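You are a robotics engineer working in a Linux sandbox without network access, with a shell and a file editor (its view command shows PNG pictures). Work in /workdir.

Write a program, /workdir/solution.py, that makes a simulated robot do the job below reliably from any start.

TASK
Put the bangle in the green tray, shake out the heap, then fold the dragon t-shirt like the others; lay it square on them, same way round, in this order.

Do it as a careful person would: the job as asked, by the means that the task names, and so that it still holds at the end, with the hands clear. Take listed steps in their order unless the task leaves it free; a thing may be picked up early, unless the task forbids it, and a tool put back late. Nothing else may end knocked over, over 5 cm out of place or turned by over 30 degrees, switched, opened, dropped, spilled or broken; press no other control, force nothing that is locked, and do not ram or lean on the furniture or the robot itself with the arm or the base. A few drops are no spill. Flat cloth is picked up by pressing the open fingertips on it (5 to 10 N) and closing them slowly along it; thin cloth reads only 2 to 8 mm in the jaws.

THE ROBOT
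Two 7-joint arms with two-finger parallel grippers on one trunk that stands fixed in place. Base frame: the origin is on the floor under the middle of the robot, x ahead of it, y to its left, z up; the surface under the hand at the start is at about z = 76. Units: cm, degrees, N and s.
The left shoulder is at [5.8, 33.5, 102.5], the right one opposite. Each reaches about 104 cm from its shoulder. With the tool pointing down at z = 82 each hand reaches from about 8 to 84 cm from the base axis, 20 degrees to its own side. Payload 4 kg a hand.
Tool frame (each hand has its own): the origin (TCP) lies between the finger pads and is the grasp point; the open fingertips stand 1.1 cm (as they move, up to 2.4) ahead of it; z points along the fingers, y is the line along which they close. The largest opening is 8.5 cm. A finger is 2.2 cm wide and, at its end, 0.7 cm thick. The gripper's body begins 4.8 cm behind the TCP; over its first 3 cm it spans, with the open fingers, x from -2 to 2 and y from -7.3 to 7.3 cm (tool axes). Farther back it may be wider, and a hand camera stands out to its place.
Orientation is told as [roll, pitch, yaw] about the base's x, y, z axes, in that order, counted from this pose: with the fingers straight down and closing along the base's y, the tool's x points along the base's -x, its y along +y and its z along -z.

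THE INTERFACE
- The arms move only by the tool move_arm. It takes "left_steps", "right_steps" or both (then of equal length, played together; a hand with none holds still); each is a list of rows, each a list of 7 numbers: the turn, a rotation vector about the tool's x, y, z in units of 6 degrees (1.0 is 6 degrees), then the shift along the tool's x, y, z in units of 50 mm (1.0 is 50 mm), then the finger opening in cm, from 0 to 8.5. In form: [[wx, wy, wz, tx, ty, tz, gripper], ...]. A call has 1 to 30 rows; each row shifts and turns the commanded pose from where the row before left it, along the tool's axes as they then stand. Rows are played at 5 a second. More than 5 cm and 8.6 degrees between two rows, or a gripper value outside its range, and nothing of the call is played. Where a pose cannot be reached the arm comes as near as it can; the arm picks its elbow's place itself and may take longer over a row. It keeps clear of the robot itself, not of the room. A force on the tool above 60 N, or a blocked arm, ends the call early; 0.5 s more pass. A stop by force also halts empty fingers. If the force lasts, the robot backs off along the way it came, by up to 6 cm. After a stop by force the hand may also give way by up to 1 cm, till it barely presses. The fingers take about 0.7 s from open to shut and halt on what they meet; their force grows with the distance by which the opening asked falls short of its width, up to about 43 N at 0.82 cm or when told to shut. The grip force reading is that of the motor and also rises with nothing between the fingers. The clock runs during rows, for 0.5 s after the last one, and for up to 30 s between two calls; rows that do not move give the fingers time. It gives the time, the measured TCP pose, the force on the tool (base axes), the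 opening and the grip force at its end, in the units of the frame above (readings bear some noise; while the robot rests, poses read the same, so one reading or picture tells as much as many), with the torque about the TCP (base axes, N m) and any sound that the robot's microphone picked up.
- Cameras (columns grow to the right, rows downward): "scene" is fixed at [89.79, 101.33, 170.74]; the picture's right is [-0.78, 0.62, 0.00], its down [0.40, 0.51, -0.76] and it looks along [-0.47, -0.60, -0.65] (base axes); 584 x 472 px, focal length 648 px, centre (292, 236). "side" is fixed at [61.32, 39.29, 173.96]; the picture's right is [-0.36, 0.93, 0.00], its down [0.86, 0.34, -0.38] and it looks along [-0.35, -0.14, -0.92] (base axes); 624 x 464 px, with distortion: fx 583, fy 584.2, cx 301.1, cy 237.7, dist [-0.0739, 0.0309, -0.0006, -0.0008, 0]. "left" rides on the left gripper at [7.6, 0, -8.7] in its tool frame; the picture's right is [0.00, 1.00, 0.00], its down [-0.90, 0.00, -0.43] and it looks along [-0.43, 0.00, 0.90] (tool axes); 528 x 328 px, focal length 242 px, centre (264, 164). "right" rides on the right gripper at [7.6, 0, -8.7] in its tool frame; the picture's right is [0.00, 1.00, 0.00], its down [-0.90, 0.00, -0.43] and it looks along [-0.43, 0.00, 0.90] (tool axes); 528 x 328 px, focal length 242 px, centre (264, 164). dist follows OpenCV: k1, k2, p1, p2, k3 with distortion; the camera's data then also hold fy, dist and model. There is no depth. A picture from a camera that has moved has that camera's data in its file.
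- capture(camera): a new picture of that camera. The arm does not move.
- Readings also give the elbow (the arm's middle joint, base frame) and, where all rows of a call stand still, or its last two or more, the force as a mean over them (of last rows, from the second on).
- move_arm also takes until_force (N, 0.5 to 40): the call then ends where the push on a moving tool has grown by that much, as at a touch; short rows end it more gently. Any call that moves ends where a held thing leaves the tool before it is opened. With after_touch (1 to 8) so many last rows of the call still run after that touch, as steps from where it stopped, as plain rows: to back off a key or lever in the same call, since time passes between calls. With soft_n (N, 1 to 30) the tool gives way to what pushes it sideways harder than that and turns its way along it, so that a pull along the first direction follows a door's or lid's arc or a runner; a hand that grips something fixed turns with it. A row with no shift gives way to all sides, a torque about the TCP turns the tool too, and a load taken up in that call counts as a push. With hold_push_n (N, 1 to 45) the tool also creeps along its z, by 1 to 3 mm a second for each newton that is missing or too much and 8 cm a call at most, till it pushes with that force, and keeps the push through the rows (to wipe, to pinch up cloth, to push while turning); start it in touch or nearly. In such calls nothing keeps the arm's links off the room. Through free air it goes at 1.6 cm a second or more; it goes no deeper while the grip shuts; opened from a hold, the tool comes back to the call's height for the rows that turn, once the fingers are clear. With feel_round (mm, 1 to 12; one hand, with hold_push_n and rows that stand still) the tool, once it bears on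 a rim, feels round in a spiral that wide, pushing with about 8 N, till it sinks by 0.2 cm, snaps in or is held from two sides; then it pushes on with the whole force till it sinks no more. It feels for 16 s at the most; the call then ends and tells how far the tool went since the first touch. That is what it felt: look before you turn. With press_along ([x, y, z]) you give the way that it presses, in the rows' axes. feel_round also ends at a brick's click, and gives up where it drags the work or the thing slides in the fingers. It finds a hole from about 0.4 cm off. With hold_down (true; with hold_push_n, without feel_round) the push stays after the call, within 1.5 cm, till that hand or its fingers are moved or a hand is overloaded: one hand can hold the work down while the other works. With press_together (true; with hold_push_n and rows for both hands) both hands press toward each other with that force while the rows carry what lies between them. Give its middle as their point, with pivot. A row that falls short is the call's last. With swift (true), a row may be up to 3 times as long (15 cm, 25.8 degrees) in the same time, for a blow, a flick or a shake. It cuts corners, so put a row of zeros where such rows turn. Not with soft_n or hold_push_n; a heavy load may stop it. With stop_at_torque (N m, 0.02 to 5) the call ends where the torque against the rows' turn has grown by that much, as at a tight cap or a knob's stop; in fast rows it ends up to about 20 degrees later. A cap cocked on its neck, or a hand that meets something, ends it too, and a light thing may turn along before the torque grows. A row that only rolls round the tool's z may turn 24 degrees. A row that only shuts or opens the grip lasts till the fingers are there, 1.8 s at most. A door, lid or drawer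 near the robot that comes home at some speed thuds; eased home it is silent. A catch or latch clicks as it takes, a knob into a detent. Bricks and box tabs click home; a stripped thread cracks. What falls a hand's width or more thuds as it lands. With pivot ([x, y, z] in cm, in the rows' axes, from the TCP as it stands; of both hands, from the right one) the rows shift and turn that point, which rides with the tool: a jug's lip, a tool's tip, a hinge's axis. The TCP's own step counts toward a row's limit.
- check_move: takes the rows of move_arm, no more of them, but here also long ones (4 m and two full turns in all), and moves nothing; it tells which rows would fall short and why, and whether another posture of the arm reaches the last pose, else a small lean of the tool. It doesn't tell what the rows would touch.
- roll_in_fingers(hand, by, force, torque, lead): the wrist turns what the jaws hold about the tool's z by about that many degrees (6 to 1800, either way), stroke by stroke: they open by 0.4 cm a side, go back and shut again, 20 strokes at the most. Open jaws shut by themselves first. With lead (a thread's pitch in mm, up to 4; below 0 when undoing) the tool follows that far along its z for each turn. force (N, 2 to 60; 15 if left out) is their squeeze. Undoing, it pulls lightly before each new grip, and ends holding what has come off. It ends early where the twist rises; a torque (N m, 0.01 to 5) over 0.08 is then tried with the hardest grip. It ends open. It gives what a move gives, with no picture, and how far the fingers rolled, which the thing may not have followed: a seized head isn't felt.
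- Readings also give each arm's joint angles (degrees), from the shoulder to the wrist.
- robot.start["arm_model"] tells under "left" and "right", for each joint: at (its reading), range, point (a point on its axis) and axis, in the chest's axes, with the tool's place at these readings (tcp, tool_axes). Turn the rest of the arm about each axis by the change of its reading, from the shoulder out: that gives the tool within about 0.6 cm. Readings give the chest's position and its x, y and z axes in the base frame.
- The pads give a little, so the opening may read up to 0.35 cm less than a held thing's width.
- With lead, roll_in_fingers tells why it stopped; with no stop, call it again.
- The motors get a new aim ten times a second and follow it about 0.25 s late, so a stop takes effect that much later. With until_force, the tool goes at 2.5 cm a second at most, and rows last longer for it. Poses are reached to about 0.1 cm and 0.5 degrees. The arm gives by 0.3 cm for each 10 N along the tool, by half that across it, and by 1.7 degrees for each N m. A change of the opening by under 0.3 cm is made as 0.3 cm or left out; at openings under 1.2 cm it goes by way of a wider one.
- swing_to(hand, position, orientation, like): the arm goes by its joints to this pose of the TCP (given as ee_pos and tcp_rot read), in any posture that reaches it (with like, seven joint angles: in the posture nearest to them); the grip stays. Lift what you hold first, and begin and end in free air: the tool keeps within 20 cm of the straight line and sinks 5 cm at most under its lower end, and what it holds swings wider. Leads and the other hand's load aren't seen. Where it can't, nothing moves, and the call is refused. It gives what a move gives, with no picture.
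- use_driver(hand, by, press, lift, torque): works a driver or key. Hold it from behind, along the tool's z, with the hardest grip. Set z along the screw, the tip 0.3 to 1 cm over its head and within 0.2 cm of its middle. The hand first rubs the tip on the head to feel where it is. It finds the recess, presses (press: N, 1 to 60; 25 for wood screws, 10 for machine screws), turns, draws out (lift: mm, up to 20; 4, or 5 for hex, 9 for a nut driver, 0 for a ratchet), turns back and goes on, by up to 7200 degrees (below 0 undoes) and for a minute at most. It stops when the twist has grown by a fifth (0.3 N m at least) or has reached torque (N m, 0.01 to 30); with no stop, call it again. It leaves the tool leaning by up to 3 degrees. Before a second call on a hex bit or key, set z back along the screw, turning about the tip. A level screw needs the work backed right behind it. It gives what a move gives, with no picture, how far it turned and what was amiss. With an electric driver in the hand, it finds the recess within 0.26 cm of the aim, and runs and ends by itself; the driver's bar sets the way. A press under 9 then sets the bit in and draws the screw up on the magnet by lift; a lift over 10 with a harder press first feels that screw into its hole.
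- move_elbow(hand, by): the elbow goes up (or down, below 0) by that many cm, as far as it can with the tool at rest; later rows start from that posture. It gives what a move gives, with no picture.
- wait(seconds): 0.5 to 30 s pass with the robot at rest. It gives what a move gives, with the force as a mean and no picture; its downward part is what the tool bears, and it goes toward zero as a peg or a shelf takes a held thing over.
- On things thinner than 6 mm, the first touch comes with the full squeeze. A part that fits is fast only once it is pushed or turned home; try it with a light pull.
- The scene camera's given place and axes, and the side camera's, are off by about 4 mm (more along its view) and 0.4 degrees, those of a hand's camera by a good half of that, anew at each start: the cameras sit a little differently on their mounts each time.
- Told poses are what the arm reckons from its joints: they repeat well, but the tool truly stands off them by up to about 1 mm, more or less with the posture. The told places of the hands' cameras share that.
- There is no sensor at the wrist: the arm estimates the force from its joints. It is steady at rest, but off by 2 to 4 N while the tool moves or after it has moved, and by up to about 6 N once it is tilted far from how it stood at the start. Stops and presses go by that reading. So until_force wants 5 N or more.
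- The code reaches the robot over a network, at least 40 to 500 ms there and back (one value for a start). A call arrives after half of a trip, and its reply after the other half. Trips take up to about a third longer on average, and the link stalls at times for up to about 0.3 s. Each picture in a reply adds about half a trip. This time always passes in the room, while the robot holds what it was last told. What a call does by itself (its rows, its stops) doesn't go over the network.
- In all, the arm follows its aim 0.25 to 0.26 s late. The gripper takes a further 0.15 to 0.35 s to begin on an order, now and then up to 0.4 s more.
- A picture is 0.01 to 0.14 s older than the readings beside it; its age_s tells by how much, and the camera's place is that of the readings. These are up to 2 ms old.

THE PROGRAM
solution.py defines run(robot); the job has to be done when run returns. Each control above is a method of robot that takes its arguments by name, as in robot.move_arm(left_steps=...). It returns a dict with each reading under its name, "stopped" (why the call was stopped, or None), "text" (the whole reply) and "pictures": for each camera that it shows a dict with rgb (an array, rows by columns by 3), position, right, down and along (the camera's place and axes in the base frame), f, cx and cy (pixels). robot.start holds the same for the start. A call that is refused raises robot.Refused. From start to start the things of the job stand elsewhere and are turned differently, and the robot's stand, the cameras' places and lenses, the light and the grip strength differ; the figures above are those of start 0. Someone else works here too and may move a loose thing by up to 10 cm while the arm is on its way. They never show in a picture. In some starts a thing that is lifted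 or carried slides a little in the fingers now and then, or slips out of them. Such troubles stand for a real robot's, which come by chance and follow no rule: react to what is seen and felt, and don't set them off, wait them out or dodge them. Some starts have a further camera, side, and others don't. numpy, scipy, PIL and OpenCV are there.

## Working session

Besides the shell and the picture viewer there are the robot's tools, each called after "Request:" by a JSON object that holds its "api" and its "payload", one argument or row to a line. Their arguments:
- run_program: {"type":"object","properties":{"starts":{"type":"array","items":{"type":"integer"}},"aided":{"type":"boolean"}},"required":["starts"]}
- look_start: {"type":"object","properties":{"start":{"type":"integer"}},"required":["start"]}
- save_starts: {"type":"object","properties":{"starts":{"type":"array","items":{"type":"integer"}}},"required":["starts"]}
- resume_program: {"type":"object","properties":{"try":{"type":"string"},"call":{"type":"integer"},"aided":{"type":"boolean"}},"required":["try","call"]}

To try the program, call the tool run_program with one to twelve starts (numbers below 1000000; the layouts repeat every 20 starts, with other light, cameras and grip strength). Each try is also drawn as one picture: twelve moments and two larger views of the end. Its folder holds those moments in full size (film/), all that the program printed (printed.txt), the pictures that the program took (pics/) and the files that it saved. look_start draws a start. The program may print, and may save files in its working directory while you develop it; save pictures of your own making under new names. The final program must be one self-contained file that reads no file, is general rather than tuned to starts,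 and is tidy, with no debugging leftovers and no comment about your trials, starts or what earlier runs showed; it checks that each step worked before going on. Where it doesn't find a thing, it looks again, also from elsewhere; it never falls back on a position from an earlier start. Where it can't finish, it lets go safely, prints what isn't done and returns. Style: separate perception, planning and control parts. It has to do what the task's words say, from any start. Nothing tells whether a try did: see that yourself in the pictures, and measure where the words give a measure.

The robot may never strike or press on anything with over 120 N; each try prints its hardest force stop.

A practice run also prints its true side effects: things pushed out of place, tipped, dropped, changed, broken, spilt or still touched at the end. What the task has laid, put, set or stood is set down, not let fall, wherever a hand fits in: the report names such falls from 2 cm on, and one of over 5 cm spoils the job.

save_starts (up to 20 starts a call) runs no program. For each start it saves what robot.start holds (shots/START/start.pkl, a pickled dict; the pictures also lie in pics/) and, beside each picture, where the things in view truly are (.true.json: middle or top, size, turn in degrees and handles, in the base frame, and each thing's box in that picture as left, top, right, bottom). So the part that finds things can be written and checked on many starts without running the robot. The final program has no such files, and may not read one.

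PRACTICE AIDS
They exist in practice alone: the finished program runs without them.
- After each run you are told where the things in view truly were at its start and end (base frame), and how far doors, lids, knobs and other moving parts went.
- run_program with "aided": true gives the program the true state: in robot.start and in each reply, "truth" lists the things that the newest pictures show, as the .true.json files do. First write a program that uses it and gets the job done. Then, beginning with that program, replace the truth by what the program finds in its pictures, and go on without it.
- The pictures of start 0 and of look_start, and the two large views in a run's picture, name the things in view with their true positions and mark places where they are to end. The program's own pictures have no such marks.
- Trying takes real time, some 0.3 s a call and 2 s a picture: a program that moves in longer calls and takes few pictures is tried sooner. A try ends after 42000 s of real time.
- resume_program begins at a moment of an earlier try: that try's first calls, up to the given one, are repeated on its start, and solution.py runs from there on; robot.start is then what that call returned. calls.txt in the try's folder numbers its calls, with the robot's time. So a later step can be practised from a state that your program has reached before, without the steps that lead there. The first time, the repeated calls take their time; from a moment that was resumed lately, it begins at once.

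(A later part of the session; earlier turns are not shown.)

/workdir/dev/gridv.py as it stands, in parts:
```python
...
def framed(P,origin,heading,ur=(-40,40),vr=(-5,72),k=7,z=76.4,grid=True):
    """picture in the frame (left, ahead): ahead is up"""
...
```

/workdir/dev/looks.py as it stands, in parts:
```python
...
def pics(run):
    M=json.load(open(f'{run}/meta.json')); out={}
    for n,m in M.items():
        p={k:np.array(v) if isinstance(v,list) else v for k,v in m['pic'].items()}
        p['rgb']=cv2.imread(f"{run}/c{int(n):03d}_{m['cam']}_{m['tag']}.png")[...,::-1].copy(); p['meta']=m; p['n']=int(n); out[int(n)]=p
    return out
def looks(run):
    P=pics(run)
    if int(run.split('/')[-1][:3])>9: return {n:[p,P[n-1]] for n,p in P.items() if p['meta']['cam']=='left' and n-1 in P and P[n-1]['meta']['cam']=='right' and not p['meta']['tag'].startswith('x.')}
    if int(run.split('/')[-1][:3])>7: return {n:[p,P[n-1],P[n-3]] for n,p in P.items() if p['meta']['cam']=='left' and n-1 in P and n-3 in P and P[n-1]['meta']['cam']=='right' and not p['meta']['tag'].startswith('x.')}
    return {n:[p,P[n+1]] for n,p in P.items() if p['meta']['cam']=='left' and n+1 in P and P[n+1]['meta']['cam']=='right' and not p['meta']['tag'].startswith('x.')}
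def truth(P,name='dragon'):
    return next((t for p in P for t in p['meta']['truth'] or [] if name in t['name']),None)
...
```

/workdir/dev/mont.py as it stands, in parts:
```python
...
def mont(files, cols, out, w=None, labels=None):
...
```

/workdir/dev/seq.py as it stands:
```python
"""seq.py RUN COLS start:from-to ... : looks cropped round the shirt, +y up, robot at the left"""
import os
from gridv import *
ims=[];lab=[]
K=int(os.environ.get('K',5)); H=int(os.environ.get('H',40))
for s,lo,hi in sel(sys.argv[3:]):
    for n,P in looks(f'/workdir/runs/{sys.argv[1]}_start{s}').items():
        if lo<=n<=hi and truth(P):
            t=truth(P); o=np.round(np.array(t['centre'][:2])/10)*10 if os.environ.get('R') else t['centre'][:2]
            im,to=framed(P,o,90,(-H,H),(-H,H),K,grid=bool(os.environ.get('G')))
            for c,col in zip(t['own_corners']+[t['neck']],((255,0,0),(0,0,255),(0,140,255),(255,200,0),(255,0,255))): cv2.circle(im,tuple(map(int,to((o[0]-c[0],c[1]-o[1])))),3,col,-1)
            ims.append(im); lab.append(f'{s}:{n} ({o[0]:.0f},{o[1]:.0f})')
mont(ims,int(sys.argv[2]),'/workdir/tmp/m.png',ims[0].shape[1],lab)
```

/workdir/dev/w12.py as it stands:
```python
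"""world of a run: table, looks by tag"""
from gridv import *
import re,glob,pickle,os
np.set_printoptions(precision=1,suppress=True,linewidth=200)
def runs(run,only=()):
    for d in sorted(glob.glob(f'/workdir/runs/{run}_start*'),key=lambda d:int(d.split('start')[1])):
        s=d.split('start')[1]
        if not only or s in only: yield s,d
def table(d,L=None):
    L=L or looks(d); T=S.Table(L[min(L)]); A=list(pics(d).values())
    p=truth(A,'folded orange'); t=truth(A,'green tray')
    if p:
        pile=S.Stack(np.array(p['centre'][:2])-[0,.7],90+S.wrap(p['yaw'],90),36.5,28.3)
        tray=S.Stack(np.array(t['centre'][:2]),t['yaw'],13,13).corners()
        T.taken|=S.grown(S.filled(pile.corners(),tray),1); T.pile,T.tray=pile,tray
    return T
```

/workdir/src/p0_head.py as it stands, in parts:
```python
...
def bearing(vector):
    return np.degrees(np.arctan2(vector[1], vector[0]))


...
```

View /workdir/tmp/m.png

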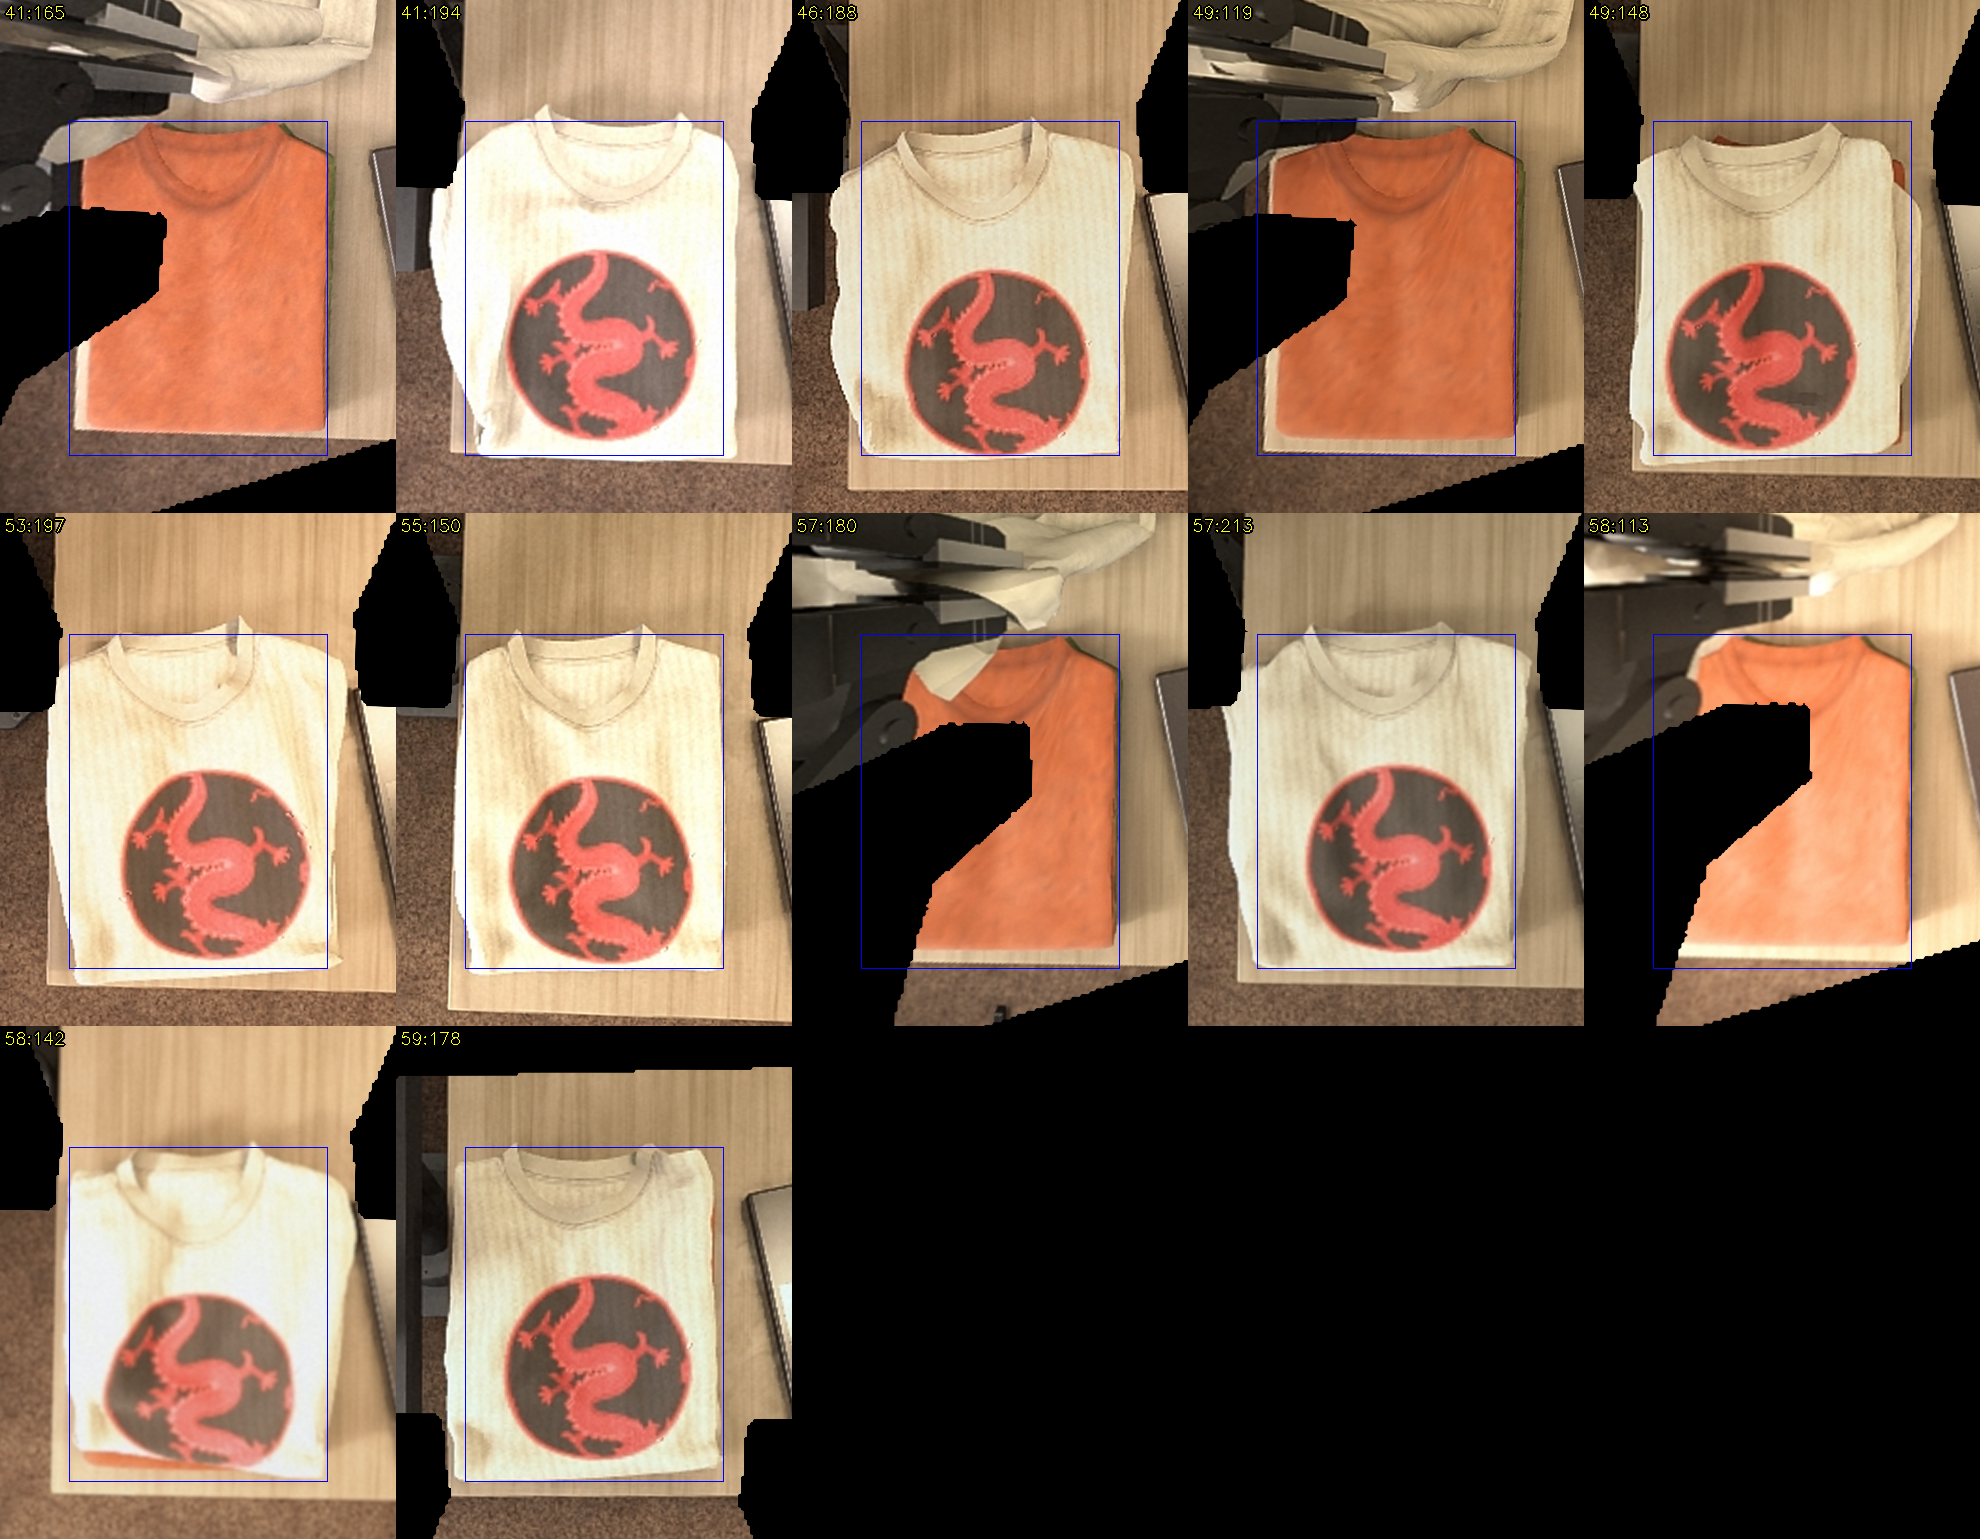

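```bash
cd /workdir/dev
K=3 H=46 python3 seq.py 015 7 41:50-112 53:40-106 56:40-152 57:40-122 50:40-124; python3 - <<'E'
import sys; sys.path.insert(0,'/workdir/dev')
from w12 import *
A=pics('/workdir/runs/015_start55'); print(truth([A[150]])); print(truth([A[150]],'folded orange'))
E
```

```text
{'name': 'dragon t-shirt', 'centre': [42.9, -38.7, 81.3], 'corners': [[57.9, -53.5, 82.6], [56.9, -20.1, 80.5], [29.4, -22.3, 81.0], [31.0, -54.9, 82.4]], 'top_z': 84.6, 'own_corners': [[38.9, -27.4, 80.8], [45.4, -28.7, 80.4], [43.3, -33.3, 81.3], [34.6, -36.4, 80.8]], 'lies_open': 0.29, 'neck': [41.1, -18.9, 80.1]}
{'name': 'folded orange t-shirt', 'centre': [44.0, -36.8, 78.9], 'size': [28.6, 37.2, 2.0], 'yaw': 2.0, 'tilt': 0, 'foot_top_z': [78.0, 79.9]}
```

View /workdir/tmp/m.png

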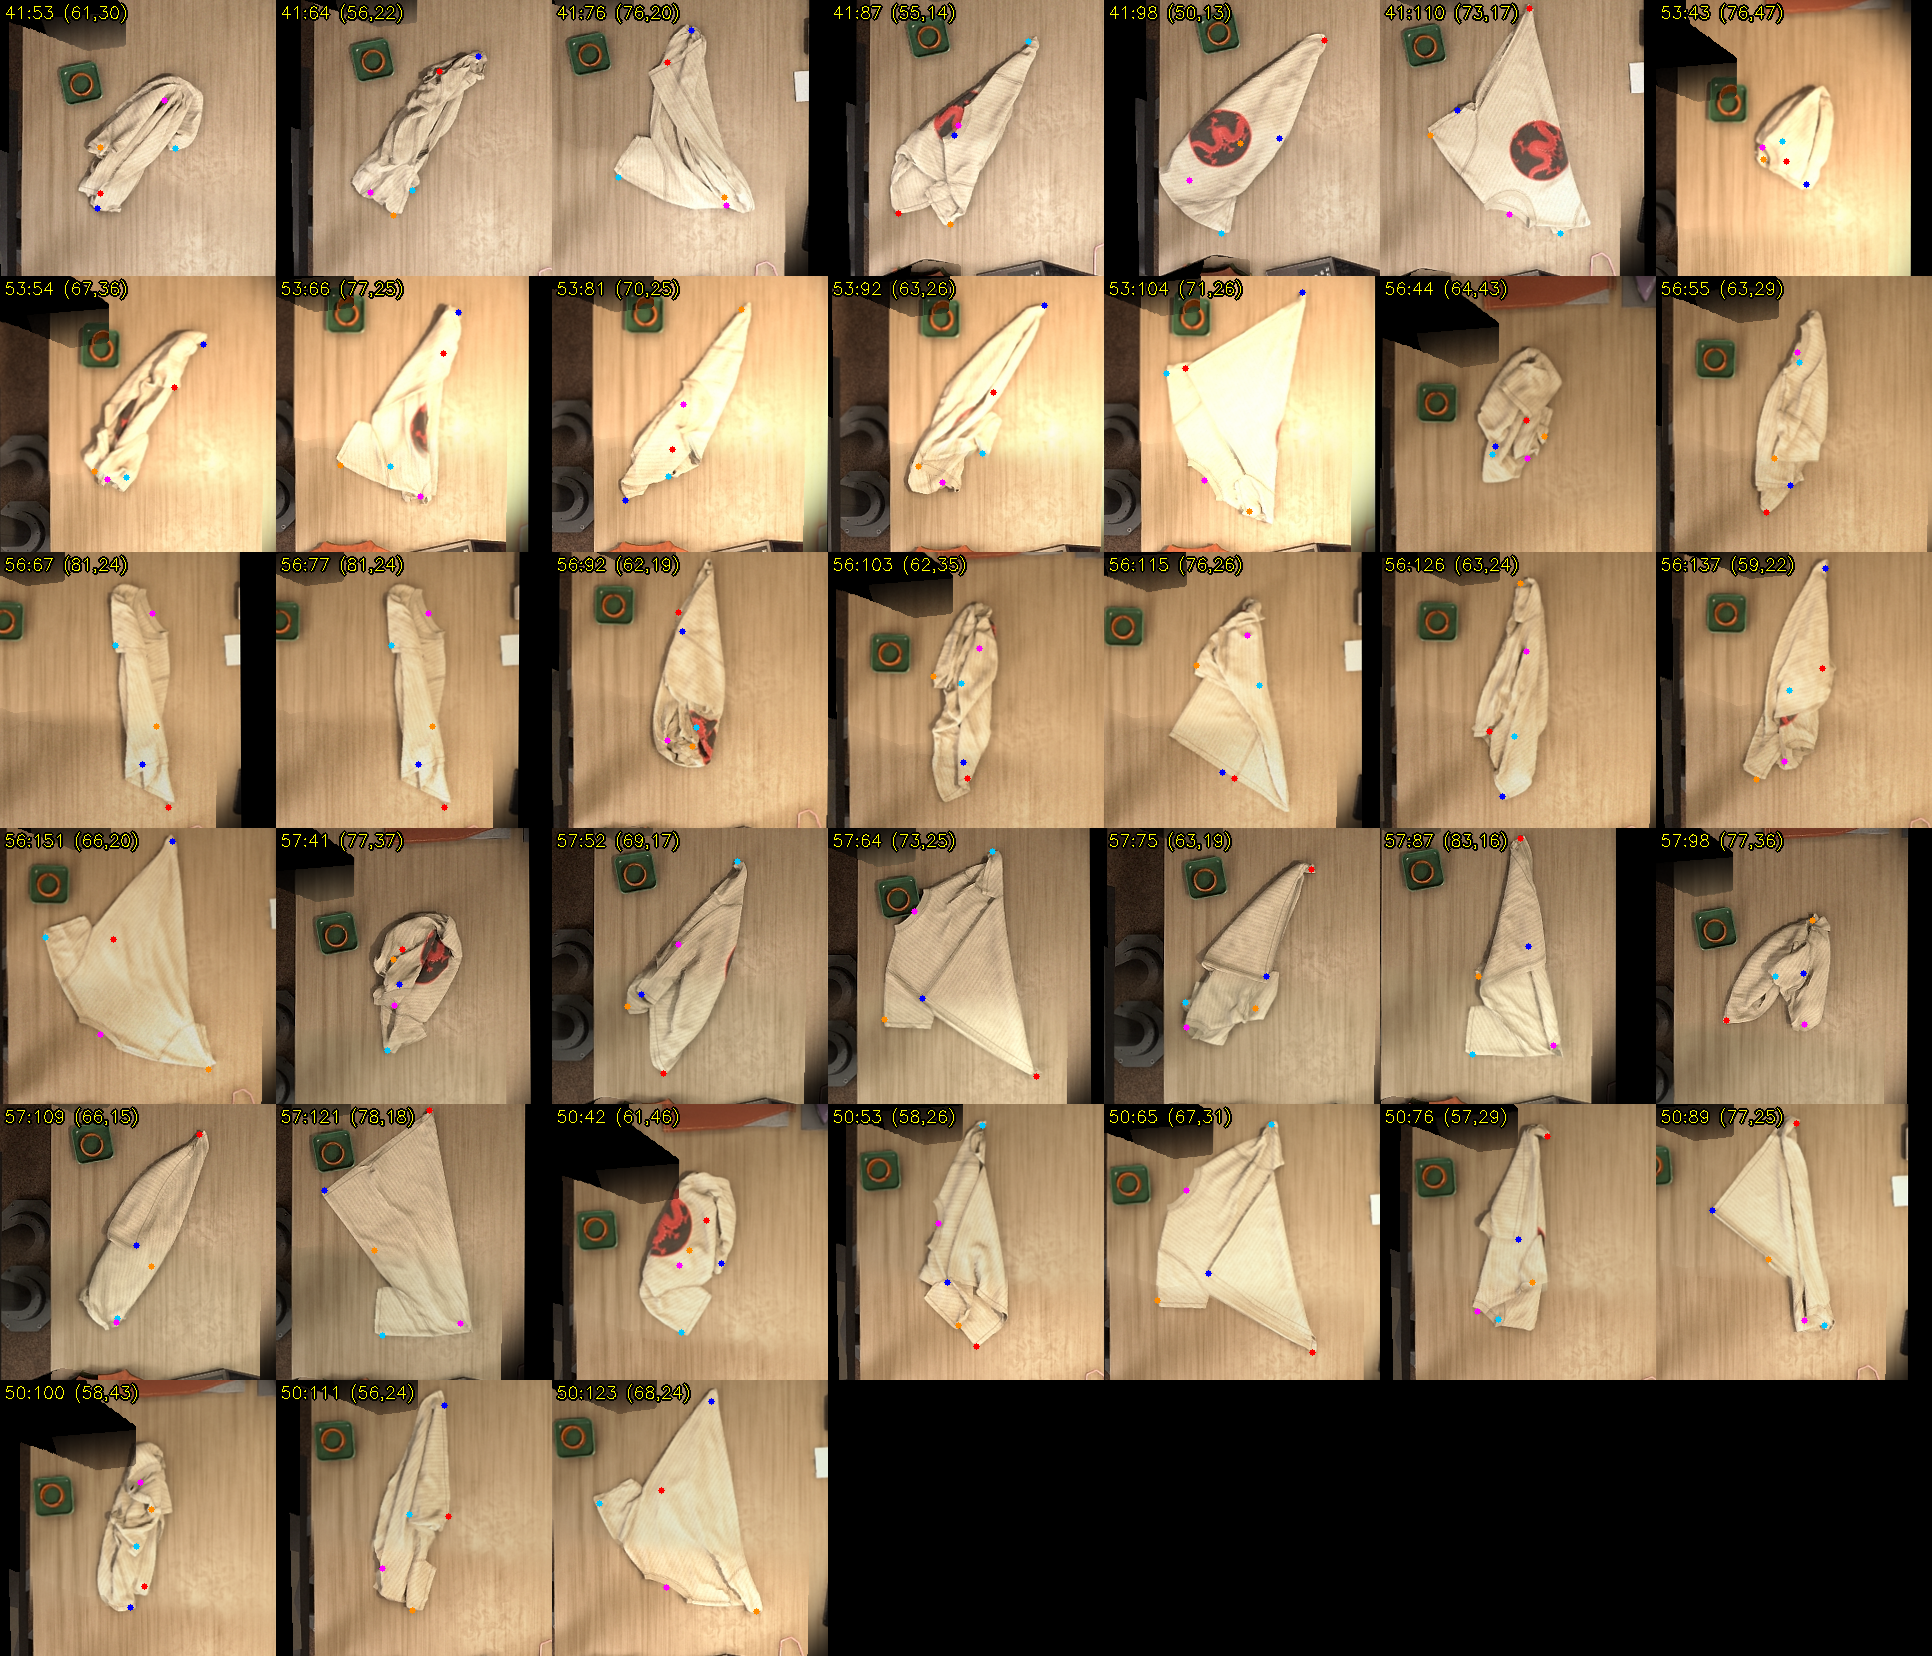

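```bash
cd /workdir/dev && cat > stages.py <<'E'
"""stages.py RUN COLS starts : flat, far fold, strip, packet on table, packet on pile"""
from w12 import *
ims=[];lab=[]; K=float(os.environ.get('K',4.6))
for s,d in runs(sys.argv[1],sys.argv[3:]):
    L=looks(d); A=pics(d); tag=lambda n:L[n][0]['meta']['tag']
    for n3 in [n for n in L if tag(n)=='stack_up']:
        n1,n2=[n for n in L if n<n3 and tag(n).startswith('fold_sides')][-2:]; n0=max(n for n in L if n<n1 and tag(n)=='open_out'); row=[]
        t=truth(L[n0]); o=np.mean(t['own_corners'][:2],0)[:2]; hd=S.bearing(np.array(t['neck'][:2])-o)
        row+=[framed(L[n],o,hd,ur,(-4,70),K,grid=False)[0] for n,ur in((n0,(-37,30)),(n1,(-35,19)),(n2,(-18,19)))]
        t=truth(L[n3]); a=framed(L[n3],t['centre'][:2],87,(-20,20),(-20,26),K*.8,78,False)[0]
        p=next((p for n,p in A.items() if n3+2<n<n3+25 and p['meta']['tag']=='stack_up' and p['meta']['cam']=='right'),None)
        b=framed([p],truth([p])['centre'][:2],90,(-20,20),(-20,26),K*.8,82,False)[0] if p else 0*a
        c=np.vstack([a,b]); row.append(cv2.resize(c,(c.shape[1],row[0].shape[0])))
        ims.append(np.hstack(row)); lab.append(f'{s}:{n0}')
mont(ims,int(sys.argv[2]),'/workdir/tmp/m.png',ims[0].shape[1],lab)
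E
K=5.4 python3 stages.py 015 2
```

```text
(no output)
```

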